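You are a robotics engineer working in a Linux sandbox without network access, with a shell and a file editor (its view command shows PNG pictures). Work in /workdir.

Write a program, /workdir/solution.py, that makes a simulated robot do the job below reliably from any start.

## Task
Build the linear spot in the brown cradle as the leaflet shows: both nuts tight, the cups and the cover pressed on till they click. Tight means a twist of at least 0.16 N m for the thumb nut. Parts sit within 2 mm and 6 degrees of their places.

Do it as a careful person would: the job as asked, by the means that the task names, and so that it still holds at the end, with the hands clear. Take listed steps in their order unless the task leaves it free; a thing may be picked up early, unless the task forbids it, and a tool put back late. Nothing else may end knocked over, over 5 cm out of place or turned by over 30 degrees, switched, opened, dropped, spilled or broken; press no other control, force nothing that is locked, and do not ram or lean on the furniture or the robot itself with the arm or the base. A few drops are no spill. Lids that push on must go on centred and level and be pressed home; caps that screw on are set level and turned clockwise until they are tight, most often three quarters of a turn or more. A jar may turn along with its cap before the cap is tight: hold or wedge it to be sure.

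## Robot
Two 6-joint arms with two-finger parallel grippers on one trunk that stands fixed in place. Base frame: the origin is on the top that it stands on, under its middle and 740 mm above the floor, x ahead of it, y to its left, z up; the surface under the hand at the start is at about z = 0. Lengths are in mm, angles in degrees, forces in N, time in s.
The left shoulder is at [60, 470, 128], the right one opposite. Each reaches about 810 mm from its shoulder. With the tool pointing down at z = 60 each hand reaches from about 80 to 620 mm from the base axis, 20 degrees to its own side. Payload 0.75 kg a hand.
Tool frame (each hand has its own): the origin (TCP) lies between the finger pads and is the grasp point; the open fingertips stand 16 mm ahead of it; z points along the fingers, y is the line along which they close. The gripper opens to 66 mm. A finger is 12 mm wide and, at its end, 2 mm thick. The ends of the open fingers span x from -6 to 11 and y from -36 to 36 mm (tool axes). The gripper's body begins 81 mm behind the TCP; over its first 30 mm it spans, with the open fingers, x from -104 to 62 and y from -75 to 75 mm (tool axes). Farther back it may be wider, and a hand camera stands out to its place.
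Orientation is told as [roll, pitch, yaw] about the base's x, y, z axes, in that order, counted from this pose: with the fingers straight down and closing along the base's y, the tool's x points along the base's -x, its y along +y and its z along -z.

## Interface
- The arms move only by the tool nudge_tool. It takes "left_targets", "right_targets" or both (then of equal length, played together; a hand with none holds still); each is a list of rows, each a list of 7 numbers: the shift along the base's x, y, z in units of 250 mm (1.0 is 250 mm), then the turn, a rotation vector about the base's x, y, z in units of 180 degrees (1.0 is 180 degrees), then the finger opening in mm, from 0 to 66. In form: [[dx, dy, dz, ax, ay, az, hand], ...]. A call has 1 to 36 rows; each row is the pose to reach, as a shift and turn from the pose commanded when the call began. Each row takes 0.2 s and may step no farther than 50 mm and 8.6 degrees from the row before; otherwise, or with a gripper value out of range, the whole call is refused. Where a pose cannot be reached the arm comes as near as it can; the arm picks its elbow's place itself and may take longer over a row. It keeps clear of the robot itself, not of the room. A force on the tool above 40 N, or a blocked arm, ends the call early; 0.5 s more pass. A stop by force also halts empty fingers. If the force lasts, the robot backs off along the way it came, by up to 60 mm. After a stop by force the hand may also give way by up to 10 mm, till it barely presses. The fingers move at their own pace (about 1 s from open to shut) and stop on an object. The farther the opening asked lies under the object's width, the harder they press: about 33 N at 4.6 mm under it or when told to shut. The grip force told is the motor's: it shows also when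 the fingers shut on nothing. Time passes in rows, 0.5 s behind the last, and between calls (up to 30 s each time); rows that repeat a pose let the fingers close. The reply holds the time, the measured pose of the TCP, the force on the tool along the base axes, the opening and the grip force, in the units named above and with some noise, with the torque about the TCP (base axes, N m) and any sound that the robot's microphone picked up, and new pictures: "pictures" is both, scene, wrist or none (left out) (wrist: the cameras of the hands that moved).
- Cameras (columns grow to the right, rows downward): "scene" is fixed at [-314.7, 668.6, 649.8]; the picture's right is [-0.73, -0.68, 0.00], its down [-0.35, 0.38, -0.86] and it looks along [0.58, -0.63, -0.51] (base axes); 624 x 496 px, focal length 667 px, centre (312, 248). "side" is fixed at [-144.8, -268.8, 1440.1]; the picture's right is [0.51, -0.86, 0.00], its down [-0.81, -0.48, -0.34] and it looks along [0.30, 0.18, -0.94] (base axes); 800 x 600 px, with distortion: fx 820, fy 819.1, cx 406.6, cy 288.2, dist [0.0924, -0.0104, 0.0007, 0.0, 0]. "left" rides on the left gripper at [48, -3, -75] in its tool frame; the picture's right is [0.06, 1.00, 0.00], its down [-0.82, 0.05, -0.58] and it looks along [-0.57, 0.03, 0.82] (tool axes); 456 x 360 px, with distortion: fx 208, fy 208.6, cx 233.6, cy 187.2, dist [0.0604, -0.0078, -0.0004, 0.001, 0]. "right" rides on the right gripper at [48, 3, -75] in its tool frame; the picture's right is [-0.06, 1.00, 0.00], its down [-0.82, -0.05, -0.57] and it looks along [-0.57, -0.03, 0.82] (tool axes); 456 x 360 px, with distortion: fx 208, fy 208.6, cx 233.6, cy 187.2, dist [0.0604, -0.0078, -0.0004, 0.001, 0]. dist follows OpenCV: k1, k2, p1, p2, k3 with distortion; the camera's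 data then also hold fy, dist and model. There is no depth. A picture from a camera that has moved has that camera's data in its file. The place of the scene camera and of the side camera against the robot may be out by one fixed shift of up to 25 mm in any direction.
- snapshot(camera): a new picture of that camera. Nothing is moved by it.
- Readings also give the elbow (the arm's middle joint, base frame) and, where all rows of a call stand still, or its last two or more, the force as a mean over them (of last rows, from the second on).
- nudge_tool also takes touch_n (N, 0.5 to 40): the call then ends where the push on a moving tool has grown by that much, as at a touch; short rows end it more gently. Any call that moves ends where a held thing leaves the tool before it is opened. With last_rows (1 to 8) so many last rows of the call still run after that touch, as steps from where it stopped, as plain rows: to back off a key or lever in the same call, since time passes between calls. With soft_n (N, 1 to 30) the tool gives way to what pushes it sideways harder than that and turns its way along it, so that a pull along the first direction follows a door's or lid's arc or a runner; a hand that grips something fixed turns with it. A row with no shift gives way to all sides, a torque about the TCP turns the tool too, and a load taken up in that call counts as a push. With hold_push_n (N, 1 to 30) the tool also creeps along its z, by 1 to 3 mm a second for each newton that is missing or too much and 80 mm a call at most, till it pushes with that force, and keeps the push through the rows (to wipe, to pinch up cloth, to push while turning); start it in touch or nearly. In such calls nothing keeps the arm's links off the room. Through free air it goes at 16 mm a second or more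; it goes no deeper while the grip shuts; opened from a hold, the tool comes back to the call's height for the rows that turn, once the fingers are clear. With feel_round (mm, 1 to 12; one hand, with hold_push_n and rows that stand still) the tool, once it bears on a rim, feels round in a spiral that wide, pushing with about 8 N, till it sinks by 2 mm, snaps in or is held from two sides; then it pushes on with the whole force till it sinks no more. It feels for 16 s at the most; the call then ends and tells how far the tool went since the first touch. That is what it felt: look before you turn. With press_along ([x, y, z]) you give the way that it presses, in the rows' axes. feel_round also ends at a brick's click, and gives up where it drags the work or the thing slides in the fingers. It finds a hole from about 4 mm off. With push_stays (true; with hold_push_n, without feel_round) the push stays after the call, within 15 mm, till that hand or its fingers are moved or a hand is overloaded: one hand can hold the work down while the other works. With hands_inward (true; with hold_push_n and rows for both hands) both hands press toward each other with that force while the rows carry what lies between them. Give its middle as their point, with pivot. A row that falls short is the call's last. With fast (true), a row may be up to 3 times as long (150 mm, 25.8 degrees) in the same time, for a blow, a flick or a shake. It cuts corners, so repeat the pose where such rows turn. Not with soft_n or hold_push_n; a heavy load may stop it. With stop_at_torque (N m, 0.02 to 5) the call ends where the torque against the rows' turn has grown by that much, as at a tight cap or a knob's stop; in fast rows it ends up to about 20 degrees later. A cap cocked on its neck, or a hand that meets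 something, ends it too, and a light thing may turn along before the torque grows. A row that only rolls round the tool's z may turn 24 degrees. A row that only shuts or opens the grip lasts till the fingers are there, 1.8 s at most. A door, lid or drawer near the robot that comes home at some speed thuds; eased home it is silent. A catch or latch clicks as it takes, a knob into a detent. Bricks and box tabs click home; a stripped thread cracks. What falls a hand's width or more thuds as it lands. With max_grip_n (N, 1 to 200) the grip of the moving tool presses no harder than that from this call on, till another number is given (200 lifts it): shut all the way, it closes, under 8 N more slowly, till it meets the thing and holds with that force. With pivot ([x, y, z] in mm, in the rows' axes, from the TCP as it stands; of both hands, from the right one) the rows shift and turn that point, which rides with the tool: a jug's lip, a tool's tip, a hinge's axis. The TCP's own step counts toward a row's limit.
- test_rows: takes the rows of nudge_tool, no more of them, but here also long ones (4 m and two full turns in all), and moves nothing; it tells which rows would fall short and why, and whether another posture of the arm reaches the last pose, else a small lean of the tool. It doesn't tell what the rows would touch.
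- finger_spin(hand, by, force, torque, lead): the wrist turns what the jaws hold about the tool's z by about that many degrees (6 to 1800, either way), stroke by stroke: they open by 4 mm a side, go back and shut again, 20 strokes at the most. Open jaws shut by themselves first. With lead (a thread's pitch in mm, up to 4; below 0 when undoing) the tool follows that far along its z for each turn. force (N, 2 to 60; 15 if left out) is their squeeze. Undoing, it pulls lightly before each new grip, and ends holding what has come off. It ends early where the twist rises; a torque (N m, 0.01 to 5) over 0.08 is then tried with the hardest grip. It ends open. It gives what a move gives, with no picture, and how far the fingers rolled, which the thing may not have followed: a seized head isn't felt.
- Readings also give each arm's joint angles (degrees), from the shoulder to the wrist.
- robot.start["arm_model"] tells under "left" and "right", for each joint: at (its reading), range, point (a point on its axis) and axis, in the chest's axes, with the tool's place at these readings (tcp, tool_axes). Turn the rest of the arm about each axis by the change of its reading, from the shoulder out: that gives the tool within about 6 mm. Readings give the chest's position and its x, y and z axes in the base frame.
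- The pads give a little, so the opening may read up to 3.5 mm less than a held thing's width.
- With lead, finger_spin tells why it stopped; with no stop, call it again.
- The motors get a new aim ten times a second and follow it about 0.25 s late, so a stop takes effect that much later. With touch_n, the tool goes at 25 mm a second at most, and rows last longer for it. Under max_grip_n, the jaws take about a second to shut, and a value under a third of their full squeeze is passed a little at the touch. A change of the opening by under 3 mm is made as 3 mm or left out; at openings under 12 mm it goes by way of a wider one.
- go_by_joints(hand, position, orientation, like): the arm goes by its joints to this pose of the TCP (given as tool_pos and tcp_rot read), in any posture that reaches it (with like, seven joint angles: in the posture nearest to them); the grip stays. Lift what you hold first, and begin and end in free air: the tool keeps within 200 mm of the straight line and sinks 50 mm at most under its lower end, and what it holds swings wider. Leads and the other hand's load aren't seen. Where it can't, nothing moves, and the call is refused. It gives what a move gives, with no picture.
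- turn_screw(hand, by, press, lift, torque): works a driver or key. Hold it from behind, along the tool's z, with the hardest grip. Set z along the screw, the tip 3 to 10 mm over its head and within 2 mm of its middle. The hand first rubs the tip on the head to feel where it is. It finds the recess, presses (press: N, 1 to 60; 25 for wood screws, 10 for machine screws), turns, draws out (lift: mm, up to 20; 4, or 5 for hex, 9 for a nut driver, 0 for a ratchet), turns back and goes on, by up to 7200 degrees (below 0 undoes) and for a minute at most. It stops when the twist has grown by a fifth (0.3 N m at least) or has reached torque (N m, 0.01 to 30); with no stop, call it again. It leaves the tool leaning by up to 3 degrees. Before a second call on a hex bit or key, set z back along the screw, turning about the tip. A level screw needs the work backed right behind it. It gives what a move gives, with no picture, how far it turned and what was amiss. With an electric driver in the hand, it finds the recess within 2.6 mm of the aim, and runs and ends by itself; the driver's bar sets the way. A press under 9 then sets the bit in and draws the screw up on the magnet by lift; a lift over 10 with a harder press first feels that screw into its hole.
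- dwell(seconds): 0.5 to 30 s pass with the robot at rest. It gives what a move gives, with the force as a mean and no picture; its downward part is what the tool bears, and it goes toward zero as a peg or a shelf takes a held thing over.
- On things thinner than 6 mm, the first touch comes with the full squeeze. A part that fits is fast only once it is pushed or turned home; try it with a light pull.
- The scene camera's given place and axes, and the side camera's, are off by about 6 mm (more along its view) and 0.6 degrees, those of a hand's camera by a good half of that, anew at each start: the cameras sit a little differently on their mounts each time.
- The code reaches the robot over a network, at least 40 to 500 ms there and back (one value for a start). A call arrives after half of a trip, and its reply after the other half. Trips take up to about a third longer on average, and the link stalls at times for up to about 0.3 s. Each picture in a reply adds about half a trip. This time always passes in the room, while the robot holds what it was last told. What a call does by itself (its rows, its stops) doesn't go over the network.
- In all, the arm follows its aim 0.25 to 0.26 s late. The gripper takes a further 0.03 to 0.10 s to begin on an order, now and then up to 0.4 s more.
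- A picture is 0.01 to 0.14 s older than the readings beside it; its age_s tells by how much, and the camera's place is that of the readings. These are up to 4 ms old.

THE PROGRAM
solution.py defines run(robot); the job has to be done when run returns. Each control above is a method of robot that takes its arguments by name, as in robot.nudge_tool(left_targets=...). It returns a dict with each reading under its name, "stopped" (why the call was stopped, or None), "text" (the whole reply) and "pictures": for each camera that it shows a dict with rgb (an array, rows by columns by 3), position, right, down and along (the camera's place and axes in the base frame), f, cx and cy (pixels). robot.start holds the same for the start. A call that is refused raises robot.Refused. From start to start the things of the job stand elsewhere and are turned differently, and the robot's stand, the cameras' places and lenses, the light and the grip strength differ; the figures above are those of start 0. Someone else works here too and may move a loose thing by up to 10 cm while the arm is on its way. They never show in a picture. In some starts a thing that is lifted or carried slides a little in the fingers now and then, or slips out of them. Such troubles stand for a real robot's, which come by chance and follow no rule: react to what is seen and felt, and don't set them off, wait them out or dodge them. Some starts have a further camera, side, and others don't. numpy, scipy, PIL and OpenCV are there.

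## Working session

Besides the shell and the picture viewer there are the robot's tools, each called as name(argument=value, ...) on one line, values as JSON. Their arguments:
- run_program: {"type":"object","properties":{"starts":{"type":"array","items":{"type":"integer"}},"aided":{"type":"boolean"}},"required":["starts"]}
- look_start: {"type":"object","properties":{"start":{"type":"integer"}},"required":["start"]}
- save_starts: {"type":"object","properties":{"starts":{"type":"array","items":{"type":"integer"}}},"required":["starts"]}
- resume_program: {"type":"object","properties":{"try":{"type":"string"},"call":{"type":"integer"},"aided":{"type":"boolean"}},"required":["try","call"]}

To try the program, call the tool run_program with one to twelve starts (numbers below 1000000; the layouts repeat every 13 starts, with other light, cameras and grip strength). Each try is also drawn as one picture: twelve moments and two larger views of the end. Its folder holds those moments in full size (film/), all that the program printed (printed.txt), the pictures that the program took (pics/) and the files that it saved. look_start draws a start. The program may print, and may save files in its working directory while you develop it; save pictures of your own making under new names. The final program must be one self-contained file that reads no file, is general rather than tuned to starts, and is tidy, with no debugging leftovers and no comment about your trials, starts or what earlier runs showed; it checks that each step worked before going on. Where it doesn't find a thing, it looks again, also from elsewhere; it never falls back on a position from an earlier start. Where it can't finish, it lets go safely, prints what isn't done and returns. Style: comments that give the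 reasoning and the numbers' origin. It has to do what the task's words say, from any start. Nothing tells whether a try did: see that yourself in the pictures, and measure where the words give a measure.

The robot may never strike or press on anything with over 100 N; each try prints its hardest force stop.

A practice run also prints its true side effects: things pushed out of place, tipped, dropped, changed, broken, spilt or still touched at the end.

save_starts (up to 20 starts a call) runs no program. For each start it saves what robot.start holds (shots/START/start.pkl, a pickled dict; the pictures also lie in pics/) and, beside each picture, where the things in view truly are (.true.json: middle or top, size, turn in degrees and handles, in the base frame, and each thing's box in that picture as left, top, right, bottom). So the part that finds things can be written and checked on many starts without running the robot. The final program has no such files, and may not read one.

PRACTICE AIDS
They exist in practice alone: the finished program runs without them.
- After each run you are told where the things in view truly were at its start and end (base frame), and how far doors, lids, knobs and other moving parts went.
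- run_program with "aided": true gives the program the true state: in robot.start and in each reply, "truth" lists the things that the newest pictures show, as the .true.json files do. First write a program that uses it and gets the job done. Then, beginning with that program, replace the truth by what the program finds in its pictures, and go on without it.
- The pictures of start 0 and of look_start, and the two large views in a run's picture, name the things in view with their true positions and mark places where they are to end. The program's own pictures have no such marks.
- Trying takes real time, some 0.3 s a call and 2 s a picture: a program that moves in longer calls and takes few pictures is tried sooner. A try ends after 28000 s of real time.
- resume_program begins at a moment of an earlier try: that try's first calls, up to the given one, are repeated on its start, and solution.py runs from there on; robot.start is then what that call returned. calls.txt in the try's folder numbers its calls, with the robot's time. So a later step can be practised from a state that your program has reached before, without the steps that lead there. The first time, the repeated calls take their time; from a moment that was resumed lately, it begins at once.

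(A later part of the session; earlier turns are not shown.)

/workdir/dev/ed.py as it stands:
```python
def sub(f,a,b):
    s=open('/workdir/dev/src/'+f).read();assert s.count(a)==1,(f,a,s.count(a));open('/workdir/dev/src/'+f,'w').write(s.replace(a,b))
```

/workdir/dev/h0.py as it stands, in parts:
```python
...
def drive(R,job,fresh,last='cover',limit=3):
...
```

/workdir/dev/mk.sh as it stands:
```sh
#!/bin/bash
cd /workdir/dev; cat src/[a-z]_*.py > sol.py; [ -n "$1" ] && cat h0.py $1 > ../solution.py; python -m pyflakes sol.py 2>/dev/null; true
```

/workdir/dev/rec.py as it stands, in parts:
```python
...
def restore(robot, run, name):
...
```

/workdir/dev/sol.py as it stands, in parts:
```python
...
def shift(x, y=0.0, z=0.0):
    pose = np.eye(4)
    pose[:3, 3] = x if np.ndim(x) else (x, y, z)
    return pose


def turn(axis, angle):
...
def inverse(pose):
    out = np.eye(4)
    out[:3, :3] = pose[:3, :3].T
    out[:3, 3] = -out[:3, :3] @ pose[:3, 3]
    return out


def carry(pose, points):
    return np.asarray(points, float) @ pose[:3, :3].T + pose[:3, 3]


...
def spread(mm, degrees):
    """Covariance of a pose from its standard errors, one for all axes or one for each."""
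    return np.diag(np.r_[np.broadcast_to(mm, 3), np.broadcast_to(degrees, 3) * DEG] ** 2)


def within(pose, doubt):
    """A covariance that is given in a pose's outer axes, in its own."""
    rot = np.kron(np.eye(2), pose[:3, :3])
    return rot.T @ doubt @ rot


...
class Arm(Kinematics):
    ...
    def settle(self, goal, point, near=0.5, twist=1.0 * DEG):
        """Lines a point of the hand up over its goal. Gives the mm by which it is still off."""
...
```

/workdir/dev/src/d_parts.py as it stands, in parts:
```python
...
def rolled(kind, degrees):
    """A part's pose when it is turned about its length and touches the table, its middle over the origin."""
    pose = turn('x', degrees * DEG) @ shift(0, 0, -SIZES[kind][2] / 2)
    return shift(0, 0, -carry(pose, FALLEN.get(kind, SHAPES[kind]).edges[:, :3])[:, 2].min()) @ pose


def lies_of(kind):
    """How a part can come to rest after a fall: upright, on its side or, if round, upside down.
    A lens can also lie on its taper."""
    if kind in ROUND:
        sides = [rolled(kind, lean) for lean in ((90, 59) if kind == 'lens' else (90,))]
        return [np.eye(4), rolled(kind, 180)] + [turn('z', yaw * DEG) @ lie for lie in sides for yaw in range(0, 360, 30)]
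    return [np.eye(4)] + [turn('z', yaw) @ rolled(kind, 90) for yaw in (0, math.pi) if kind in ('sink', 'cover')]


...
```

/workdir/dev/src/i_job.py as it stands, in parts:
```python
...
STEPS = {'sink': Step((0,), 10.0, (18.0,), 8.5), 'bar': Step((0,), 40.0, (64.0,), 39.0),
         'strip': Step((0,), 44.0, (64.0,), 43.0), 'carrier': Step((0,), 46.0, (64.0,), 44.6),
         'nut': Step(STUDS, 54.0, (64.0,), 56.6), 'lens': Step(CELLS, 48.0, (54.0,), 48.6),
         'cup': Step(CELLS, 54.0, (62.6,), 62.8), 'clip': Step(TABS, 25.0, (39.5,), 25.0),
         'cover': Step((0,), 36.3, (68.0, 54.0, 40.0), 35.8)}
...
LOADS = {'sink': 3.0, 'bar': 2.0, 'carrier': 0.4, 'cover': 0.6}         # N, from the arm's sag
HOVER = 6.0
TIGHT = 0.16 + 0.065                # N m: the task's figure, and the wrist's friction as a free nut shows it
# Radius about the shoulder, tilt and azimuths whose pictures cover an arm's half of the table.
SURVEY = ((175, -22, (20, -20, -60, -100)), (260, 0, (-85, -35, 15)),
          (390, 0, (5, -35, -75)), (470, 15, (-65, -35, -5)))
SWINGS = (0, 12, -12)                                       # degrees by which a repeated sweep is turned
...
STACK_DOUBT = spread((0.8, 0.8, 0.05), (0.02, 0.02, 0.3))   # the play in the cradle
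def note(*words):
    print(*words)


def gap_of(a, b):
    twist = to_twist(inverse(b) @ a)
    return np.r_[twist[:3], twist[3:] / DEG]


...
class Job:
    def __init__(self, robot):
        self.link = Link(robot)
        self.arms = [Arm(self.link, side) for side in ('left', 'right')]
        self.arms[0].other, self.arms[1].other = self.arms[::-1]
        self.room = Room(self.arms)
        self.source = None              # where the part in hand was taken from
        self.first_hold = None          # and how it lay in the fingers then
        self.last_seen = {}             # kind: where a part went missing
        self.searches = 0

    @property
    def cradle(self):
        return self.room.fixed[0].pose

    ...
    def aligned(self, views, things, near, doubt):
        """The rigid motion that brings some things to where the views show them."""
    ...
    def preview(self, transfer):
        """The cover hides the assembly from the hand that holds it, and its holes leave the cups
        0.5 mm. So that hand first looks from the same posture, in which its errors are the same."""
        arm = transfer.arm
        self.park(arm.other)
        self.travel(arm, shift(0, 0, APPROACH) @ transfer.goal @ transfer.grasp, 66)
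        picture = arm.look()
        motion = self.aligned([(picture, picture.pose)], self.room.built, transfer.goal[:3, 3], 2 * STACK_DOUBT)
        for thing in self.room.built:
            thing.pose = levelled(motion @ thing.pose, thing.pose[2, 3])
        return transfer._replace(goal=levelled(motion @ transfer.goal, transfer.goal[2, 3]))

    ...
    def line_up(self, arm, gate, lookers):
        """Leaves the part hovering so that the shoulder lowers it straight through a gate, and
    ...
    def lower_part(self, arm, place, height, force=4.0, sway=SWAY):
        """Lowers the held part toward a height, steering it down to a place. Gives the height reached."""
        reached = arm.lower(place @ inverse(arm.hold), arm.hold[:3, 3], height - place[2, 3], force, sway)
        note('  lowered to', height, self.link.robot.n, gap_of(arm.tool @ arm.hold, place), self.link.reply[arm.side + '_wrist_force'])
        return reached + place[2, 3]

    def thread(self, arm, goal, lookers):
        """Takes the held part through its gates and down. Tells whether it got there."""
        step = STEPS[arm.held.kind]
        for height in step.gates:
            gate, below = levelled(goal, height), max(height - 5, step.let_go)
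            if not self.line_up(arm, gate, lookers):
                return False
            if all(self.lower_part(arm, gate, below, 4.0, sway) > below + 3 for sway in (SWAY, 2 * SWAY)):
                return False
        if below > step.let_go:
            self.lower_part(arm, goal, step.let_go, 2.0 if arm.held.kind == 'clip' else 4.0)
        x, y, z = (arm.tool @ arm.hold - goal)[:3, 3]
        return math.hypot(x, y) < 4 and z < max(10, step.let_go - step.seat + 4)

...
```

View /workdir/dev/v/a.png

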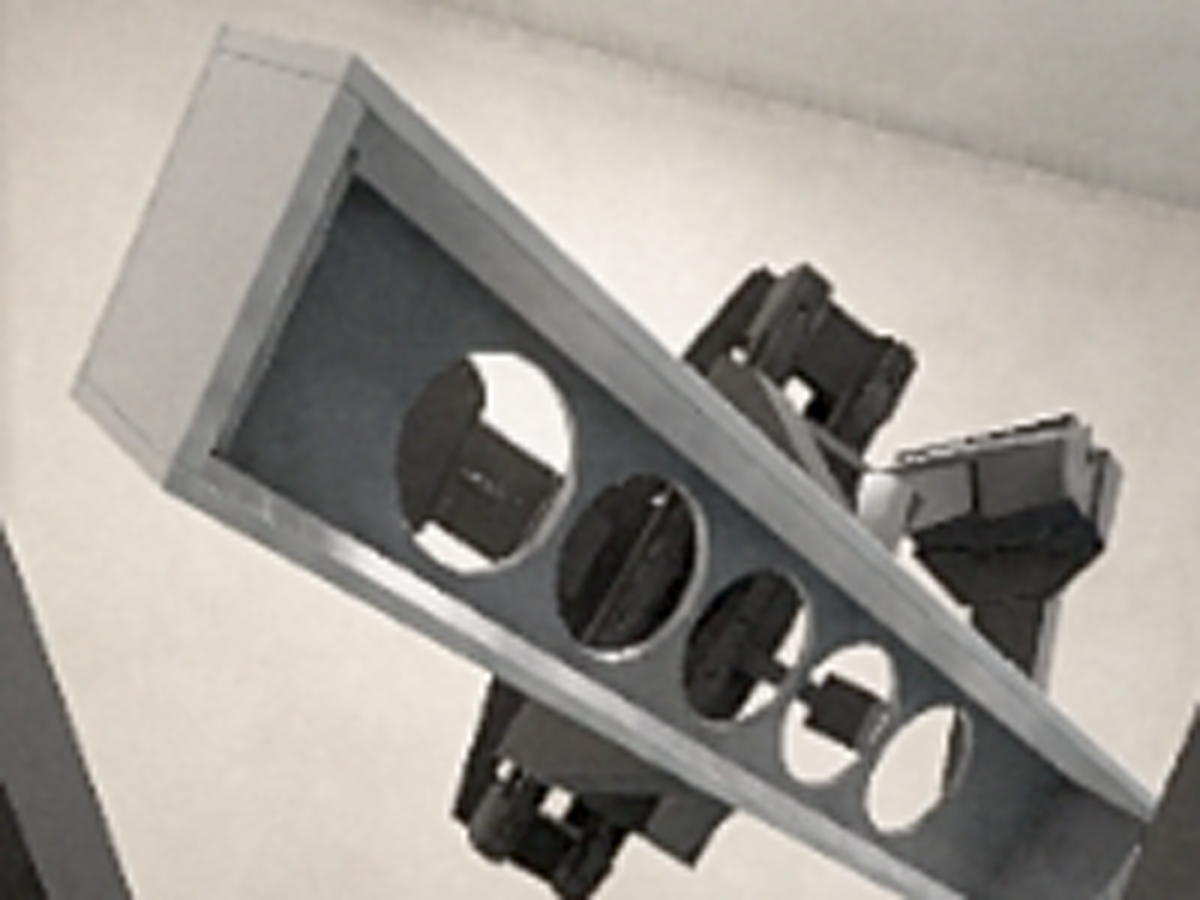

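```bash
cd /workdir/dev; cp -r src old/src_ctx13a; for s in 73 75 65; do echo == $s; grep -h "^TROUBLE\|^STOP" ../runs/055_start$s/out.txt | head; done
cat > /tmp/e.py <<'E'
from ed import sub
sub('i_job.py','''HOVER = 6.0
''','''HOVER = 6.0
# The cover's holes find the cups only from 1 mm off, which the pictures may be out by as well.
# So its tries go round these places (mm along and across the cradle).
NUDGES = ((0, 0), (0, 1), (0, -1), (-0.9, 0.5), (0.9, -0.5), (-0.9, -0.5), (0.9, 0.5))
''')
sub('i_job.py','''        self.searches = 0
''','''        self.searches = self.nudges = 0
''')
sub('i_job.py','''        motion = self.aligned([(picture, picture.pose)], self.room.built, transfer.goal[:3, 3], 2 * STACK_DOUBT)
''','''        # Looking along the assembly, the camera cannot tell a shift that way from an error of height.
        doubt = within(self.cradle, spread((0.15, 1.1, 0.07), (0.03, 0.03, 0.4)))
        motion = self.aligned([(picture, picture.pose)], self.room.built, transfer.goal[:3, 3], doubt)
''')
sub('i_job.py','''    def thread(self, arm, goal, lookers):
''','''    def approach_cups(self, arm, gate, lookers):
        """Lines the cover up once more 1.5 mm over the cups, as it drifts on its way down. Gives its aim."""
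        gate = shift(self.cradle[:3, :2] @ NUDGES[self.nudges % len(NUDGES)]) @ gate
        self.nudges += 1
        self.line_up(arm, gate, lookers)
        self.lower_part(arm, gate, gate[2, 3] + 2.5, 2.0)
        arm.settle(gate @ inverse(arm.hold), arm.hold[:3, 3], 0.3, 0.2 * DEG)
        note('  over the cups', self.nudges, gap_of(arm.tool @ arm.hold, gate))
        return gate

    def thread(self, arm, goal, lookers):
''')
sub('i_job.py','''            if not self.line_up(arm, gate, lookers):
                return False
''','''            if arm.held.kind == 'cover' and height == step.gates[-1]:
                gate = self.approach_cups(arm, gate, lookers)
            elif not self.line_up(arm, gate, lookers):
                return False
''')
sub('d_parts.py','''        return [np.eye(4), rolled(kind, 180)] + [turn('z', yaw * DEG) @ lie for lie in sides for yaw in range(0, 360, 30)]
''','''        turned = [turn('z', yaw * DEG) @ lie for lie in sides for yaw in range(0, 360, 30)]
        return [np.eye(4), rolled(kind, 180)] + turned
''')
E
PYTHONPATH=.:$PYTHONPATH python /tmp/e.py; grep -n "def within" -A8 src/*.py; grep -n "def spread" -A6 src/*.py; grep -n "^class Fit" -A60 src/b_vision.py | head -100
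```

```text
== 73
STOP 413 nut stopped in row 28 (left hand): the torque grew by the amount asked; the commanded pose is now the measured one
STOP 574 nut stopped in row 9 (right hand): the torque grew by the amount asked; the commanded pose is now the measured one
TROUBLE 612 the fingers did not close on the lens
TROUBLE 805 the fingers did not close on the lens
TROUBLE 835 the fingers did not close on the lens
== 75
STOP 390 nut stopped in row 27 (left hand): the torque grew by the amount asked; the commanded pose is now the measured one
STOP 522 nut stopped in row 18 (right hand): the torque grew by the amount asked; the commanded pose is now the measured one
TROUBLE 876 right hand out of reach, approached as far as the arm can
TROUBLE 932 the cup did not click
TROUBLE 943 the cup did not click
== 65
STOP 397 nut stopped in row 26 (left hand): the torque grew by the amount asked; the commanded pose is now the measured one
STOP 576 nut stopped in row 9 (right hand): the torque grew by the amount asked; the commanded pose is now the measured one
TROUBLE 1282 the cover did not click
TROUBLE 1297 the cover did not click
TROUBLE 1320 the cover did not click
src/a_geom.py:90:def within(pose, doubt):
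src/a_geom.py-91-    """A covariance that is given in a pose's outer axes, in its own."""
src/a_geom.py-92-    rot = np.kron(np.eye(2), pose[:3, :3])
src/a_geom.py-93-    return rot.T @ doubt @ rot
src/a_geom.py-94-
src/a_geom.py:85:def spread(mm, degrees):
src/a_geom.py-86-    """Covariance of a pose from its standard errors, one for all axes or one for each."""
src/a_geom.py-87-    return np.diag(np.r_[np.broadcast_to(mm, 3), np.broadcast_to(degrees, 3) * DEG] ** 2)
src/a_geom.py-88-
src/a_geom.py-89-
src/a_geom.py-90-def within(pose, doubt):
src/a_geom.py-91-    """A covariance that is given in a pose's outer axes, in its own."""
277:class Fit:
278-    """Fits a shape's pose to pictures. `views` are pairs of a picture and its camera's pose in
279-    the frame of `guess`; `doubt` is the guess's covariance; `cover` (in that frame) hides."""
280-
281-    def __init__(self, views, shape, guess, doubt, reaches=(5, 2.5, 1.5), cover=None):
282-        prior = np.linalg.inv(doubt)
283-        self.pose, self.info = guess, np.zeros((6, 6))
284-        self.count = self.score = 0.0
285-        for reach in reaches:
286-            hide = None if cover is None else Shape().join(cover, inverse(self.pose), 0)
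287-            marks = [(Marks(picture, inverse(camera) @ self.pose, shape, hide), inverse(camera))
288-                     for picture, camera in views]
289-            marks = [(mark, eye) for mark, eye in marks if len(mark.points)]
290-            if not marks:
291-                break
292-            for mark, _ in marks:
293-                mark.search(reach + 1)
294-            for scale in np.geomspace(reach * 0.7, max(0.6, reach * 0.3), 5):
295-                self.info, push, found = map(sum, zip(*(mark.evidence(eye @ self.pose, scale)
296-                                                        for mark, eye in marks)))
297-                push -= prior @ to_twist(inverse(guess) @ self.pose)
298-                self.pose = self.pose @ from_twist(np.linalg.solve(self.info + prior, push))
299-            self.count = sum(mark.weights.sum() for mark, _ in marks)
300-            self.score = found / self.count
301-        self.doubt = np.linalg.inv(self.info + prior)
302-
303-
304-def best_fit(views, shape, guesses, doubt, cover=None, good=0.85, lead=0.04):
305-    """Fits from one guess after another till the score is good. A later one has to lead to win."""
306-    best = None
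307-    for guess in guesses:
308-        fit = Fit(views, shape, guess, doubt, (5, 2.5, 1.5), cover)
309-        fit.score *= min(1.0, fit.count / 15)
310-        if best is None or fit.score > best.score + lead:
311-            best = fit
312-        if best.score > good:
313-            break
314-    return best
```

```bash
cd /workdir/dev; cat > /tmp/e.py <<'E'
from ed import sub
sub('i_job.py','''        # Looking along the assembly, the camera cannot tell a shift that way from an error of height.
        doubt = within(self.cradle, spread((0.15, 1.1, 0.07), (0.03, 0.03, 0.4)))
        motion = self.aligned([(picture, picture.pose)], self.room.built, transfer.goal[:3, 3], doubt)
''','''        middle, along = transfer.goal[:3, 3], self.cradle[:3, 0]
        motion = self.aligned([(picture, picture.pose)], self.room.built, middle, 2 * STACK_DOUBT)
        # Looking along the assembly, the camera cannot tell a shift that way from an error of height.
        motion = shift(along * (along @ (middle - carry(motion, middle)))) @ motion
''')
E
PYTHONPATH=.:$PYTHONPATH python /tmp/e.py
cat > y2.py <<'E'
def run(robot):
  R,job=restore(robot,'055_start77','1156');job.link.reply=robot.start;job.nudges=0
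  for a in job.arms:a.drag=getattr(a,'drag',0.0)
  for t in job.room.built:t.pose[2,3]=STEPS[t.kind].seat
  drive(R,job,False)
E
./mk.sh y2.py; grep -n "TROUBLE" -B7 ../runs/055_start73/out.txt | cut -c1-170 | head -40; grep -n "TROUBLE" -B9 ../runs/055_start75/out.txt | cut -c1-170 | head -50; tail -22 ../runs/055_start75/out.txt | cut -c1-170
```

```text
223-   real 2024 cpu 71
224-CHECKPOINT 597 597
225-LENS 597 1690 left True 4.0 [162.42 -40.39  -0.2 ] [382.11 109.81  47.6 ] tilt 3 9.0
226-  refit lens [-0.27  0.04  0.01  0.01 -0.03 -0.  ] 1.0 27
227-  refit lens [ 0.16 -0.05  0.04 -0.02  0.01  0.  ] 1.0 29
228-  at grasp [ 0.11 -1.15 -5.03  0.41  0.03 -0.04]
229-   real 2051 cpu 72
230:TROUBLE 612 the fingers did not close on the lens
--
339-  found 784 1.0 [162.23 -40.58   0.27] [0. 0. 1.] near [162.31 -40.41   0.  ]
340-  examined 791 0.91 [162.39 -40.51   0.29] axis [-0.01 -0.    1.  ] was [0. 0. 1.]
341-LENS 791 2253 left True 4.0 [162.39 -40.51   0.29] [382.19 109.7   47.6 ] tilt 3 9.0
342-  refit lens [-0.09 -0.24  0.04 -0.01 -0.03 -0.  ] 1.0 28
343-  refit lens [-0.1  -0.08  0.01  0.   -0.02 -0.  ] 1.0 28
344-  at grasp [ 0.68  1.25 -9.95 -0.83 -0.29  0.1 ]
345-   real 2476 cpu 87
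346:TROUBLE 805 the fingers did not close on the lens
--
348-  found 814 1.0 [162.39 -40.33  -0.3 ] [-0.01  0.    1.  ] near [162.42 -40.13   0.  ]
349-  examined 820 0.94 [162.3  -40.31  -0.1 ] axis [-0.  0.  1.] was [-0.01  0.    1.  ]
350-LENS 820 2350 left True 4.1 [162.3  -40.31  -0.1 ] [382.19 109.7   47.6 ] tilt 3 9.0
351-  refit lens [ 0.03 -0.04  0.02  0.02 -0.   -0.01] 1.0 27
352-  refit lens [-0.08 -0.1   0.    0.03 -0.02 -0.  ] 1.0 28
353-  at grasp [ 0.31  0.33 -2.47 -0.19 -0.17  0.06]
354-   real 2529 cpu 92
355:TROUBLE 835 the fingers did not close on the lens
442-  seat cup 875 [-0.02  0.13  0.26  0.01  0.1  -0.02] 0.94 52
443-    aligned ['cradle'] [ 0.33  0.21  0.09  0.02 -0.02 -0.  ] 1.0 53
444-    aligned ['sink'] [-0.02  0.75  0.    0.    0.   -0.08] 0.88 50
445-    aligned ['carrier'] [0.03 0.09 0.   0.   0.   0.05] 1.0 10
446-   real 2402 cpu 74
447-CHECKPOINT 875 875
448-CUP 875 2087 right True 2.5 [ 190.65 -482.22   -0.11] [378.73 -24.15  53.6 ] tilt 19 9.0
449-  # 876 {'right hand out of reach, approached as far as the arm can': "row 30 (row 30: the arm would meet the robot's body; short by 9.0 mm and 2.0 degrees)"}
450-   real 2406 cpu 75
451:TROUBLE 876 right hand out of reach, approached as far as the arm can
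--
476-CHECKPOINT 915 915
477-    aligned ['cradle'] [-0.06  0.15  0.06  0.    0.02 -0.  ] 0.98 50
478-    aligned ['sink'] [-0.13 -0.7  -0.01  0.01 -0.    0.  ] 0.9 104
479-  now at [ 0.55 -0.04  0.03  0.03  0.05  0.  ]
480-  touch left -1.456845054330131 [-0.56  1.21 -1.43 -0.48 -0.05  0.09] 11.4 2.9995630745188033
481-    aligned ['cradle'] [ 0.06 -0.05  0.08 -0.01  0.    0.01] 0.98 50
482-    aligned ['sink'] [-0.03 -0.35  0.01 -0.01 -0.    0.  ] 0.92 111
483-  seat cup 932 [ 0.31  0.01  0.47 -0.3  -1.17 -0.01] 0.9 51
484-   real 2495 cpu 76
485:TROUBLE 932 the cup did not click
486-CHECKPOINT 932 932
487-    aligned ['cradle'] [-0.05 -0.11  0.11 -0.01  0.01  0.01] 0.98 54
488-    aligned ['sink'] [-0.06 -0.56 -0.01  0.    0.    0.02] 0.86 111
489-  now at [-0.05  0.06  0.01  0.01  0.03 -0.  ]
490-  touch left -8.163178381718609 [-0.76  0.54 -8.14 -0.88 -0.25  0.04] 11.2 3.0197052054124556
491-    aligned ['cradle'] [ 0.09 -0.06  0.05 -0.01  0.01  0.01] 0.98 51
492-    aligned ['sink'] [-0.01 -0.16  0.01 -0.    0.   -0.02] 0.88 103
493-  seat cup 943 [ 0.18  0.04  0.66 -0.23 -1.07 -0.  ] 0.92 51
494-   real 2504 cpu 76
495:TROUBLE 943 the cup did not click
    self.fasten(self.room.set_on[0])
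    ~~~~~~~~~~~^^^^^^^^^^^^^^^^^^^^^
  File "/workdir/runs/055_start75/sol.py", line 2068, in fasten
    arm = self.press(thing)
  File "/workdir/runs/055_start75/sol.py", line 1946, in press
    raise Trouble('the %s did not click' % thing.kind)
sol.Trouble: the cup did not click

During handling of the above exception, another exception occurred:

Traceback (most recent call last):
  File "solution.py", line 22, in drive
    if not job.is_done(kind):job.finish(kind)
                             ~~~~~~~~~~^^^^^^
  File "/workdir/runs/055_start75/sol.py", line 2128, in finish
    self.advance(kind)
    ~~~~~~~~~~~~^^^^^^
  File "solution.py", line 15, in adv
    if fails[kind]>limit:print(traceback.format_exc());raise Enough()
                                                       ^^^^^^^^^^^^^^
<run_path>.drive.<locals>.Enough
```

resume_program(try="055_start77", call=1156)

```text
start 77: the program ran to its end; ended at 4550 s after 533 calls; force stops 0; side effects: none; picture: runs/060_start77/film.png
truly, at the start (base frame, mm): heat sink middle [215.0, 444.0, 27.0], turned 71.0 degrees; copper bar middle [334.0, 358.0, 16.0], turned -95.0 degrees; led strip middle [407.0, 367.0, 15.0], turned -86.0 degrees; lens carrier middle [573.0, 397.0, 4.0], turned 178.0 degrees; spring clip middle [197.0, -359.0, 8.0], turned 12.0 degrees; spring clip middle [279.0, -480.0, 8.0], turned 129.0 degrees; cell lens middle [211.0, 188.0, 8.0], turned -48.0 degrees; cell lens middle [518.0, 80.0, 8.0], turned -157.0 degrees; cell lens middle [446.0, -41.0, 8.0], turned 111.0 degrees; cell lens middle [159.0, 96.0, 8.0], turned 125.0 degrees; cell lens middle [263.0, -2.0, 8.0], turned -92.0 degrees; thumb nut middle [326.0, -254.0, 7.0], turned 56.0 degrees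; thumb nut middle [446.0, 141.0, 7.0], turned 119.0 degrees; glare cup middle [338.0, -310.0, 10.0], turned 16.0 degrees; glare cup middle [447.0, 44.0, 10.0], turned -126.0 degrees; glare cup middle [275.0, -85.0, 10.0], turned 83.0 degrees
truly, at the end (base frame, mm): heat sink middle [380.0, 40.0, 37.0], turned 90.0 degrees; copper bar middle [381.0, 40.0, 42.0], turned -90.0 degrees; led strip middle [380.0, 41.0, 45.0], turned -90.0 degrees; lens carrier middle [380.0, 40.0, 50.0], turned 90.0 degrees; spring clip middle [380.0, 181.0, 33.0], turned 90.0 degrees; spring clip middle [381.0, -100.0, 33.0], turned -90.0 degrees; cell lens middle [380.0, 72.0, 55.0], turned -31.0 degrees; cell lens middle [380.0, 8.0, 55.0], turned 159.0 degrees; cell lens middle [380.0, 104.0, 55.0], turned 163.0 degrees; cell lens middle [380.0, 40.0, 55.0], turned 89.0 degrees; thumb nut middle [380.0, -58.0, 61.0], turned 145.0 degrees; thumb nut middle [380.0, 138.0, 61.0], turned -3.0 degrees; glare cup middle [380.0, 8.0, 64.0], turned 30.0 degrees; glare cup middle [380.0, 72.0, 64.0], turned 144.0 degrees; glare cup middle [380.0, 104.0, 64.0], turned 77.0 degrees; glare cup middle [380.0, -24.0, 64.0], turned -176.0 degrees
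built 19 troubles {'cover': 2} t 4550 real 2211
```

```bash
cd /workdir/dev; grep -v "aligned\|pushed" ../runs/060_start77/out.txt | cut -c1-170 | head -220
```

```text
CHECKPOINT 1156 1156
COVER 1156 3098 right True 2.4 [ 531.14 -223.16    0.2 ] [386.38  45.62  36.3 ] tilt 29 9.0
  refit cover [-0.27 -0.53  1.12 -0.1   0.01 -0.06] 0.97 266
  refit cover [-0.2   0.05 -0.19  0.11  0.08  0.01] 1.0 276
  at grasp [-0.77  0.34  0.39  0.29  0.09 -0.34]
  in hand [-0.04  0.68  0.23 -0.23 -0.02 -0.05] 0.99 256 42.2
  in hand [-0.05 -0.02  0.04 -0.01  0.   -0.  ] 0.96 256 42.2
  in hand [-0.06  0.02  0.05 -0.1   0.01 -0.05] 0.97 256 42.2
  measured [ 0.13  0.08 -0.16  0.09  0.02  0.08] 0.97 off [ 2.86  1.19  6.28 -0.22 -0.6   0.19]
  settled 1182 [ 0.46  0.03 -0.09]
  measured [ 0.05 -0.03 -0.02 -0.03 -0.02  0.01] 0.97 off [ 0.35 -0.44  6.04 -0.48 -0.01  0.06]
  settled 1184 [ 0.03  0.05 -0.06]
  lowered to 63.0 1188 [-0.52 -0.35 -5.7   0.18  0.83 -0.06] [1.2, 1.5, -0.8]
  measured [ 0.02 -0.08  0.04 -0.12 -0.04  0.  ] 0.94 off [ 1.24 -1.53  4.93 -0.36 -0.46 -0.24]
  settled 1192 [-0.09 -0.48 -0.19]
  measured [ 0.   -0.02  0.02 -0.02  0.   -0.01] 0.94 off [ 1.09 -0.65  5.51 -0.44 -0.37  0.18]
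  settled 1202 [-0.72  0.08  0.06]
  lowered to 49.0 1206 [-0.76  1.23 -5.54  0.35  0.73  0.31] [-0.1, 0.2, -1.8]
  measured [-0.08  0.19 -0.03  0.31  0.09  0.05] 0.98 off [ 0.39 -1.85  4.26  0.08 -0.17 -0.09]
  settled 1211 [-0.23  0.    0.04]
  measured [-0.04 -0.01  0.04 -0.02  0.01  0.  ] 0.98 off [ 0.46 -0.78  4.64  0.26 -0.29 -0.06]
  settled 1213 [-0.22  0.05  0.04]
  lowered to 42.5 1217 [-0.13 -0.78  2.36  0.34 -0.14  0.11] [2.1, 1.7, -0.7]
  over the cups 1 [ 0.71 -0.6   2.81  0.48 -0.29 -0.14]
  lowered to 35.8 1231 [ 0.07 -0.03  0.22  1.06 -0.01 -0.03] [2.3, 1.5, 3.9]
  lowered to 35.8 1237 [ 0.03 -0.16 -0.03  1.02  0.16  0.04] [0.6, -0.1, 4.5]
  in hand [ 0.52 -0.07  0.26 -0.12 -1.49  0.01] 0.96 260 42.2
  measured [-0.08  0.1  -0.03  0.11  0.04  0.04] 0.94 off [ 3.13 -0.4  10.6  -0.57 -0.76  0.23]
  settled 1244 [ 0.21  0.1  -0.01]
  measured [-0.09 -0.01  0.05 -0.03  0.04 -0.02] 0.97 off [ 0.21 -0.41  7.7  -0.53 -0.05  0.01]
  settled 1246 [ 0.19  0.32 -0.02]
  lowered to 63.0 1250 [-0.64  1.09 -5.86  0.48  0.87  0.01] [1.0, 1.9, -1.1]
  measured [ 0.28 -0.13 -0.08 -0.15 -0.2   0.03] 0.91 off [ 1.56 -0.93  5.77 -0.68 -0.68 -0.24]
  settled 1254 [-0.18  0.67 -0.24]
  measured [-0.06  0.02  0.04  0.02  0.02  0.  ] 0.95 off [ 0.   -0.72  5.95 -0.61 -0.36  0.27]
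  settled 1259 [ 0.16 -0.1   0.01]
  lowered to 49.0 1263 [ 0.03  0.02 -5.84  0.22  0.45 -0.07] [1.7, 1.6, -0.3]
  measured [-0.03  0.08 -0.    0.15  0.03 -0.01] 0.99 off [ 0.33 -1.41  3.05 -0.23 -0.29 -0.29]
  settled 1267 [ 0.46 -0.01  0.03]
  measured [ 0.04  0.12 -0.05  0.17  0.04  0.05] 0.98 off [ 0.57 -0.15  4.83  0.24 -0.29  0.03]
  settled 1269 [ 0.4  -0.02 -0.01]
  lowered to 42.5 1273 [ 0.19 -1.06  3.26  0.36 -0.14  0.09] [-1.8, -2.1, -0.6]
  over the cups 2 [ 0.52 -0.44  2.93  0.25 -0.02 -0.03]
  lowered to 35.8 1287 [-0.22 -0.71 -0.27  0.72  0.35 -0.09] [0.4, -0.9, 2.7]
  lowered to 35.8 1293 [-0.09 -0.6  -0.44  0.68  0.18 -0.18] [2.4, 1.9, 2.9]
  in hand [ 0.59 -0.25  0.19 -0.38 -1.44  0.01] 0.97 264 42.2
  measured [-0.18  0.11  0.05  0.1   0.08  0.01] 0.93 off [ 1.69 -0.09  5.9  -0.36 -0.5  -0.01]
  settled 1299 [ 0.28 -0.83 -0.17]
  measured [ 0.    0.01 -0.01 -0.01  0.03 -0.01] 0.98 off [ 1.35 -0.31  8.35 -0.49 -0.35  0.21]
  settled 1309 [ 1.07  0.03 -0.27]
  lowered to 63.0 1312 [-0.56  0.3  -4.93  0.27  0.84 -0.16] [0.6, -0.6, -0.6]
  measured [ 0.13 -0.03 -0.04  0.02 -0.08  0.03] 0.97 off [ 1.61  0.29  4.12 -0.19 -0.57  0.14]
  settled 1316 [-0.81 -0.36  0.08]
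  measured [-0.13 -0.01  0.09 -0.03  0.03 -0.03] 0.94 off [ 0.85 -1.31  5.12 -0.58 -0.28 -0.08]
  settled 1323 [ 0.27  0.36 -0.14]
  lowered to 49.0 1328 [-0.3   0.85 -6.37  0.44  0.66 -0.1 ] [-0.8, -1.1, -0.8]
  measured [-0.16  0.12 -0.01  0.2   0.1  -0.05] 0.98 off [ 0.4  -0.6   4.84  0.2  -0.13 -0.19]
  settled 1331 [-0.02  0.12  0.2 ]
  measured [ 0.03  0.08 -0.02  0.12  0.01  0.03] 0.98 off [ 0.44 -0.62  5.2   0.31 -0.14 -0.16]
  settled 1333 [-0.01  0.12  0.18]
  lowered to 42.5 1336 [ 0.4  -0.66  2.27  0.39 -0.13 -0.03] [-0.1, -1.4, -0.6]
  over the cups 3 [ 0.43 -0.37  2.3   0.56 -0.17 -0.01]
  lowered to 35.8 1343 [ 0.18 -0.77  1.6   0.96 -0.14 -0.07] [3.6, 2.1, 4.4]
  lowered to 35.8 1349 [ 0.2   0.26  1.11  1.46 -0.21 -0.19] [-1.2, -1.8, 0.2]
   real 786 cpu 6
TROUBLE 1350 the cover does not go on
  in hand [ 0.42 -0.31 -0.01 -0.31 -0.69 -0.08] 0.99 264 42.2
  lowered to -0.5777911056681448 1360 [ 0.35  0.63  0.11 -0.09  0.18  0.03] [0.2, 1.2, -0.8]
CHECKPOINT 1365 1365
COVER 1365 3664 right True 2.4 [ 531.   -223.03    0.92] [386.    45.62  36.3 ] tilt 29 9.0
  refit cover [ 0.45  0.14  1.14 -0.07  0.01  0.02] 0.98 268
  refit cover [-0.17 -0.12 -0.13  0.02  0.04  0.01] 1.0 275
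  at grasp [ 0.42 -0.91  0.19  0.62  0.57 -0.06]
  in hand [-0.05 -0.54  0.15  0.01  0.02 -0.08] 0.99 256 42.2
  in hand [-0.05 -0.02  0.01 -0.    0.02 -0.01] 0.96 256 42.2
  in hand [-0.03  0.09  0.03 -0.01  0.01 -0.04] 0.97 256 42.2
  measured [-0.09 -0.04  0.   -0.12  0.02  0.02] 0.96 off [ 1.21 -0.65  6.91 -0.64 -0.44 -0.12]
  settled 1388 [-0.1  -0.73  0.11]
  measured [-0.04  0.07  0.    0.1   0.01  0.01] 0.93 off [ 1.41 -0.6   7.33 -0.56 -0.48 -0.09]
  settled 1394 [ 0.34 -0.08 -0.17]
  lowered to 63.0 1399 [ 0.6  -0.32 -5.12  0.25  0.48 -0.25] [-0.7, -1.2, -0.5]
  measured [-0.02  0.02  0.06 -0.01  0.04 -0.02] 0.94 off [ 1.66 -1.64  4.49 -0.3  -0.66  0.01]
  settled 1404 [-0.41  0.14  0.02]
  measured [-0.05 -0.01 -0.01 -0.02  0.03  0.  ] 0.93 off [ 0.37 -0.83  5.13 -0.17 -0.26 -0.  ]
  settled 1406 [-0.3   0.11  0.01]
  lowered to 49.0 1411 [ 0.17  1.32 -6.73  0.92  0.46 -0.17] [-2.0, -0.6, -0.2]
  measured [ 0.16  0.09 -0.11  0.19  0.03  0.05] 0.99 off [ 1.4  -0.64  4.1   0.03 -0.39 -0.  ]
  settled 1416 [-0.28 -0.8   0.03]
  measured [-0.12 -0.14  0.11 -0.19 -0.01 -0.08] 1.0 off [ 1.36 -1.03  5.78 -0.28 -0.34 -0.09]
  settled 1420 [-0.07  0.28  0.07]
  lowered to 42.5 1424 [ 1.17 -0.64  3.09  0.07 -0.06 -0.04] [0.2, 2.1, 0.7]
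  over the cups 4 [ 0.46 -0.46  2.54  0.08  0.08 -0.03]
  lowered to 35.8 1431 [ 0.61 -0.11 -0.05  0.57  0.35  0.06] [0.5, -0.7, 2.7]
  lowered to 35.8 1437 [ 0.46 -0.12 -0.33  0.63  0.38  0.07] [2.0, 2.3, 4.1]
  in hand [ 0.78 -0.08  0.15 -0.12 -1.61 -0.13] 0.95 259 42.2
  measured [-0.83  0.33  0.37  0.21  0.23 -0.1 ] 0.88 off [ 2.55 -0.92 12.36 -0.31 -0.91 -0.01]
  settled 1444 [-0.45 -0.4   0.09]
  measured [ 0.58 -0.21 -0.29 -0.11 -0.15  0.11] 0.96 off [ 1.63 -1.31  9.03 -0.5  -0.68  0.  ]
  settled 1453 [ 0.04 -0.29  0.05]
  lowered to 63.0 1457 [-0.87  1.96 -6.68  0.87  0.92  0.22] [-1.9, -3.5, -1.2]
  measured [ 0.15 -0.08 -0.05 -0.09 -0.03  0.  ] 0.93 off [ 1.51 -1.35  5.35 -0.46 -0.5  -0.23]
  settled 1461 [-0.13 -0.57 -0.16]
  measured [-0.06  0.02  0.02  0.01  0.03 -0.01] 0.92 off [ 1.16 -0.68  5.84 -0.44 -0.44  0.13]
  settled 1464 [ 0.12 -0.07 -0.08]
  lowered to 49.0 1468 [-0.68  1.37 -5.64  0.66  0.67  0.12] [-2.3, -2.3, -1.1]
  measured [-0.04  0.17 -0.04  0.23  0.12  0.01] 0.98 off [-0.35 -1.23  5.25  0.17 -0.01 -0.2 ]
  settled 1476 [-0.58  0.57  0.06]
  measured [-0.23 -0.1  -0.08 -0.09  0.64 -0.11] 0.99 off [-0.26 -1.25  5.23  0.49  0.06 -0.17]
  settled 1486 [-0.58  0.54  0.01]
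  lowered to 42.5 1497 [ 0.14 -0.79  2.93  2.24 -0.92 -0.04] [0.9, -4.9, 3.6]
  over the cups 5 [ 0.15 -0.31  2.85  2.35 -0.91 -0.  ]
  lowered to 35.8 1505 [-0.07 -0.88  2.2   2.77 -1.09 -0.1 ] [1.6, -5.0, 4.8]
  lowered to 35.8 1510 [ 0.09 -0.76  1.45  3.14 -1.23 -0.05] [-1.4, -6.3, -0.4]
  in hand [-0.47 -0.27  0.04 -0.43  0.63 -0.2 ] 0.96 257 42.2
  measured [-0.16  0.06  0.04  0.01  0.05  0.03] 0.95 off [ 2.42 -0.49  5.2  -0.22 -0.68  0.15]
  settled 1516 [-0.45 -0.68 -0.05]
  measured [ 0.01  0.02 -0.03  0.03 -0.    0.  ] 0.94 off [ 1.11 -0.85  4.97 -0.27 -0.35  0.05]
  settled 1519 [-0.05  0.4   0.16]
  lowered to 63.0 1523 [-0.79  0.8  -6.24  0.58  0.84  0.21] [-2.1, -1.4, -1.2]
  measured [ 0.07 -0.03  0.02 -0.03 -0.04  0.04] 0.94 off [ 1.57 -2.03  4.82 -0.26 -0.52 -0.03]
  settled 1528 [-0.56 -0.3   0.  ]
  measured [ 0.05 -0.06 -0.05 -0.07 -0.   -0.01] 0.93 off [ 0.87 -1.01  4.95 -0.09 -0.4   0.02]
  settled 1532 [0.02 0.38 0.08]
  lowered to 49.0 1536 [-0.47  1.74 -6.61  0.7   0.68  0.14] [-0.1, 0.5, -1.3]
  measured [ 0.    0.16 -0.03  0.24  0.05  0.05] 0.98 off [ 1.68 -1.05  4.95 -0.12 -0.46 -0.02]
  settled 1544 [ 0.42 -0.42 -0.05]
  measured [ 0.14 -0.07 -0.07 -0.08 -0.02  0.02] 0.98 off [ 1.19 -0.4   5.89 -0.26 -0.1   0.06]
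  settled 1547 [ 0.19 -0.26  0.19]
  lowered to 42.5 1550 [ 0.43 -0.33  2.74 -0.27  0.2   0.05] [2.3, 1.3, 0.2]
  over the cups 6 [ 0.43 -0.33  2.74 -0.27  0.2   0.05]
  lowered to 35.8 1556 [ 1.23  0.14  0.99  0.64  0.25 -0.15] [2.0, 2.7, 5.7]
  lowered to 35.8 1562 [ 0.74  1.02 -0.88  0.45  0.45  0.26] [2.3, 4.1, 4.2]
   real 1714 cpu 11
TROUBLE 1563 the cover does not go on
  in hand [ 0.63 -0.16  0.19 -0.09 -1.67 -0.19] 0.98 261 42.2
  lowered to -0.4900359604997082 1573 [ 0.53  0.13  0.16 -0.28  0.13  0.01] [1.2, 0.9, 1.0]
CHECKPOINT 1578 1578
COVER 1578 4243 right True 2.5 [ 531.78 -222.78    1.01] [386.26  45.62  36.3 ] tilt 29 9.0
  refit cover [ 0.75  0.44  0.83 -0.    0.   -0.09] 0.99 268
  refit cover [ 0.01 -0.06  0.29 -0.03  0.05 -0.02] 1.0 272
  at grasp [ 0.73  0.78  0.83  0.36  0.46 -0.29]
  in hand [ 0.41  0.67  0.47  0.07 -0.15 -0.05] 0.99 252 42.2
  in hand [-0.05 -0.04  0.04 -0.06  0.01 -0.01] 0.96 254 42.2
  in hand [ 0.08  0.04 -0.01 -0.07 -0.   -0.01] 0.96 253 42.2
  measured [-0.24  0.18  0.05  0.18  0.08  0.02] 0.96 off [ 2.56  0.09  6.06 -0.24 -0.55  0.24]
  settled 1604 [ 0.32 -0.71  0.11]
  measured [-0.02  0.01  0.01  0.04  0.01  0.01] 0.95 off [ 1.27 -0.29  6.05 -0.13 -0.18 -0.09]
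  settled 1608 [0.14 0.13 0.11]
  lowered to 63.0 1611 [-0.93  0.59 -5.28  0.6   0.97  0.11] [-3.7, -4.7, -2.0]
  measured [ 0.13 -0.17 -0.02 -0.21 -0.02 -0.  ] 0.98 off [ 1.57 -2.72  4.95 -0.46 -0.63 -0.09]
  settled 1616 [-0.22 -0.18 -0.1 ]
  measured [ 0.   -0.01  0.   -0.02 -0.02 -0.01] 0.94 off [ 0.79 -0.62  5.66 -0.1  -0.33  0.12]
  settled 1618 [-0.03 -0.27 -0.11]
  lowered to 49.0 1621 [ 0.22  0.5  -5.18  0.56  0.41 -0.04] [-0.2, -0.2, -0.6]
  measured [-0.16 -0.02 -0.02 -0.05  0.36 -0.04] 0.99 off [-0.49 -2.34  4.91 -0.08  0.23 -0.19]
  settled 1630 [0.29 0.5  0.03]
  measured [-0.37 -0.03  0.03 -0.03  0.63 -0.07] 0.97 off [-0.34 -0.26  5.29  0.85  0.18 -0.06]
  settled 1640 [-0.88  0.78  0.01]
  lowered to 42.5 1647 [ 0.09 -1.4   2.71  2.29 -0.99 -0.12] [-1.0, -5.5, 1.4]
  over the cups 7 [ 0.11 -0.37  2.65  2.7  -1.1   0.08]
  lowered to 35.8 1659 [ 0.12 -0.93 -1.37  3.25 -1.02 -0.03] [0.5, -6.2, 3.6]
  seat cover 1666 [ 0.48  0.65  1.57 -0.29  0.13  0.08] 0.99 406
   real 2140 cpu 14
CHECKPOINT 1666 1666
  now at [ 0.49 -0.14 -0.04 -0.02 -0.03 -0.12]
  touch left 0.36359355111527236 [-0.61  0.46  0.41  0.22  0.36 -0.06] 28.2 2.9984632584020066
  # 1683 {'heard': 'snap'}
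  seat cover 1688 [ 0.27  0.77  0.29 -0.13 -0.05  0.27] 1.0 251
  sink at [ 0.32 -1.12 -0.05]
   real 2208 cpu 14
CHECKPOINT end 1688
```

```bash
cd /workdir/dev; cat dv.py; grep -n "class Picture" -A45 src/b_vision.py | head -90
```

```text
import sys,os,pickle,glob
HERE=os.path.dirname(os.path.abspath(__file__))
PIXEL_MIDDLE=0.5
os.system(HERE+'/mk.sh')
from sol import *
import rec
from sheet import sheet,pics
import lib0
def draw(pic,seen,shape,k=3,crop=None,cover=None,gamma=1,im=None):
    if im is None: im=cv2.resize((255*(pic.rgb[:,:,::-1]/255)**gamma).astype(np.uint8),None,fx=k,fy=k,interpolation=cv2.INTER_CUBIC)
    m=Marks(pic,seen,shape,cover)
    if len(m.points):
        m.search(3);gap,tr=m.match(seen,.7)
        for p,g,t in zip(m.pixels,gap,tr):
            cv2.circle(im,tuple(np.round(((p+.5)*k-.5)*8).astype(int)),9,(0,255,0) if (abs(g)<.9 and t>.03) else (255,0,255),-1,cv2.LINE_AA,3)
    if crop and len(m.points):
        lo=np.maximum(((m.pixels.min(0)-crop)*k).astype(int),0);hi=((m.pixels.max(0)+crop)*k).astype(int)
        im=im[lo[1]:hi[1],lo[0]:hi[0]]
    return im
def shapefit(make,par,free,obs,its=4,reach=(4,2.5,1.5,1.5),doubt=spread(30,10),tie=None,verbose=True):
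    """obs: list of [pic, seen]; fits params 'free' and a pose per picture."""
    par=dict(par)
    for rc in reach:
        sh=make(**par);n=len(free);H=np.eye(n)*1e-2;g=np.zeros(n);tot=0;ss=0
        alt=[make(**{**par,k:par[k]+1e-4}) for k in free]
        for o in obs:
            pic=o[0];d=o[2] if len(o)>2 else doubt
            f=Fit([(pic,np.eye(4))],sh,o[1],d,(rc,));seen=f.pose
            if len(o)<=2:o[1]=seen
            m=Marks(pic,seen,sh)
            if len(m.points)<10: continue
            m.search(rc+1);gap,tr=m.match(seen,max(.6,rc*.5));A=m.slopes(seen);w=tr*m.weights/.25
            eye=inverse(seen)[:3,3];B=np.zeros((len(gap),n));P0=sh.facing(eye)[0]
            for j,s2 in enumerate(alt):
                P1=s2.facing(eye)[0]
                if P1.shape==P0.shape:B[:,j]=(np.clip((P1-P0)[m.index]/1e-4,-5,5)*A[:,:3]).sum(1)
            AW=A.T*w;pr=np.linalg.inv(d);S=np.linalg.inv(AW@A+pr);C=AW@B
            ga=AW@gap-(pr@to_twist(inverse(o[1])@seen))
            H+=(B.T*w)@B-C.T@S@C;g+=(B.T*w)@gap-C.T@S@ga;tot+=w.sum();ss+=w@gap**2
        dx=np.linalg.solve(H,g)
        for k,d in zip(free,dx):par[k]+=d
    sd=np.sqrt(np.diag(np.linalg.inv(H)))
    if verbose:print('rms %.3f'%np.sqrt(ss/tot),' '.join('%s=%.2f(%.2f)'%(k,par[k],s) for k,s in zip(free,sd)))
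    return par
def ortho(pic,seen,x0,x1,y0,y1,z,k):
    gx,gy=np.meshgrid(x0+(np.arange(int((x1-x0)*k))+.5)/k,y1-(np.arange(int((y1-y0)*k))+.5)/k)
    L=carry(seen,np.dstack([gx,gy,gx*0+z]));px=pic.project(L)
    return pic.sample(px),pic.shows(px),L
def grid(im,x0,y1,k,step=10):
    im=np.ascontiguousarray(im)
    for x in np.arange(np.ceil(x0/step)*step,x0+im.shape[1]/k,step):
        u=int((x-x0)*k);cv2.line(im,(u,0),(u,8),(0,255,255));cv2.putText(im,'%g'%x,(u-8,20),0,.35,(0,255,255))
    for y in np.arange(np.floor(y1/step)*step,y1-im.shape[0]/k,-step):
        v=int((y1-y)*k);cv2.line(im,(0,v),(8,v),(0,255,255));cv2.putText(im,'%g'%y,(10,v+4),0,.35,(0,255,255))
    return im
np.set_printoptions(suppress=True,linewidth=170,precision=2)
class Fake:
    def __init__(s,start):s.start=start
def loadrun(run):
    start,L,*base=pickle.load(open(sorted(glob.glob(f'/workdir/runs/{run}*'))[0]+'/log.pkl','rb'))
    L=[('','',{},{},0)]*(base[0] if base else 0)+L
    A=[Arm(Link(Fake(start)),h) for h in('left','right')];A[0].other,A[1].other=A[::-1]
    return start,L,A
def handpics(L,arms,tags=None):
    V=[]
    for i,(t,n,kw,r,dt) in enumerate(L):
        if tags is None or t in tags or t.split(' ')[0] in tags:
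            for a in arms:
                if a.side in (r.get('pictures') or {}) and a.side+'_joint angles' in r:p=HandPicture(a,r);p.tag=t;p.call=i+1;V.append(p)
    return V
def bgr(p,g=1):return (255*(p.rgb[...,::-1]/255)**g).astype(np.uint8)
class Dummy:
    start={};Refused=Exception
def ck(run,name):return rec.restore(Dummy(),run,name)[1]
import json
NAMES={'heat sink':'sink','copper bar':'bar','led strip':'strip','lens carrier':'carrier','spring clip':'clip','cell lens':'lens','thumb nut':'nut','glare cup':'cup'}
def topose(t):
    k=NAMES.get(t['name'],'cover');P=lying(*t['centre'][:2],t['yaw']*DEG,t['foot_top_z'][0]);return k,P
def truth(s):
    T={}
    for f in glob.glob(f'/workdir/shots/{s%13}/pics/*.true.json'):
        for t in json.load(open(f))['things']:T[(t['name'],*t['centre'])]=t
    return list(T.values())
def survey(s,cals=None):
    start,L,arms=loadrun(f'010_start{s}');E,C=(cals or pickle.load(open(HERE+'/cal12.pkl','rb')))[s]
    for a,e in zip(arms,E):a.errors=e.copy()
    V=handpics(L,arms)
    for a in arms:a.table_colour=np.median([np.median(p.rgb[p.clear],0) for p in V if p.arm is a and p.tag=='survey'],0)
    return arms,C,V
def runpics(run,name):
    st=ck(run,name);job=st[0] if isinstance(st,tuple) else st;start,L,_=loadrun(run);return job,handpics(L,job.arms),L
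def zoom(p,P,shape,r=70,k=5,at=(0,0,0),cover=None,g=.7,marks=True):
    seen=inverse(p.pose)@P;c=p.project(carry(seen,at));im=draw(p,seen,shape,k,cover=cover,gamma=g) if marks else cv2.resize(bgr(p,g),None,fx=k,fy=k,interpolation=cv2.INTER_CUBIC)
    return cv2.getRectSubPix(im,(2*r*k,int(1.5*r*k)),tuple(map(float,(c+.5)*k)))
153:class Picture:
154-    def __init__(self, data):
155-        self.rgb = np.asarray(data['rgb'], np.float32)
156-        self.height, self.width = self.rgb.shape[:2]
157-        self.focal = np.array([data['f'], data.get('fy', data['f'])], float)
158-        self.centre = np.array([data['cx'], data['cy']], float) - 0.5       # to array indices
159-        self.dist = np.array(data.get('dist', np.zeros(5)), float)
160-        self.told = shift(np.array(data['position'], float))
161-        axes = np.array([data['right'], data['down'], data['along']], float).T
162-        self.told[:3, :3] = Rotation.from_matrix(axes).as_matrix()
163-        self.pose = self.told
164-        self.clear = np.ones((self.height, self.width), bool)
165-
166-    def project(self, points):
167-        """Pixels of points in the camera's axes, by OpenCV's lens model."""
168-        flat = points[..., :2] / np.maximum(points[..., 2:], 1e-3)
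169-        x, y = flat[..., 0], flat[..., 1]
170-        r2 = np.minimum(x * x + y * y, 3.5)         # the polynomial folds back beyond the corners
171-        k1, k2, p1, p2, k3 = self.dist
172-        radial = 1 + r2 * (k1 + r2 * (k2 + r2 * k3))
173-        bent = np.stack([x * radial + 2 * p1 * x * y + p2 * (r2 + 2 * x * x),
174-                         y * radial + 2 * p2 * x * y + p1 * (r2 + 2 * y * y)], -1)
175-        return np.where(points[..., 2:] > 5, np.clip(bent * self.focal + self.centre, -1e4, 1e4), -1e4)
176-
177-    def shows(self, pixels, border=3):
178-        x, y = np.round(pixels[..., 0]).astype(int), np.round(pixels[..., 1]).astype(int)
179-        inside = (x >= border) & (y >= border) & (x < self.width - border) & (y < self.height - border)
180-        return inside & self.clear[np.where(inside, y, 0), np.where(inside, x, 0)]
181-
182-    def mask(self, points, margin):
183-        """Marks the hull of some points (in the camera's axes) as not to be used."""
184-        pixels = np.round(self.project(points[points[:, 2] > 5.1])).astype(np.int32)
185-        if len(pixels):
186-            covered = np.zeros((self.height, self.width), np.uint8)
187-            cv2.fillConvexPoly(covered, cv2.convexHull(pixels), 1)
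188-            self.clear &= cv2.dilate(covered, disc(margin)) == 0
189-
190-    def tinted(self):
191-        """A clear lens is as bright as the white carrier, but 7 % bluer: that as a fourth colour."""
192-        return np.dstack([self.rgb, cv2.GaussianBlur(self.rgb @ np.float32((-8, -8, 16)), (0, 0), 1.0)])
193-
194-    def sample(self, pixels, image=None):
195-        image = self.rgb if image is None else image
196-        return cv2.remap(image, pixels.astype(np.float32), None, cv2.INTER_CUBIC,
197-                         borderMode=cv2.BORDER_REPLICATE)
198-
```

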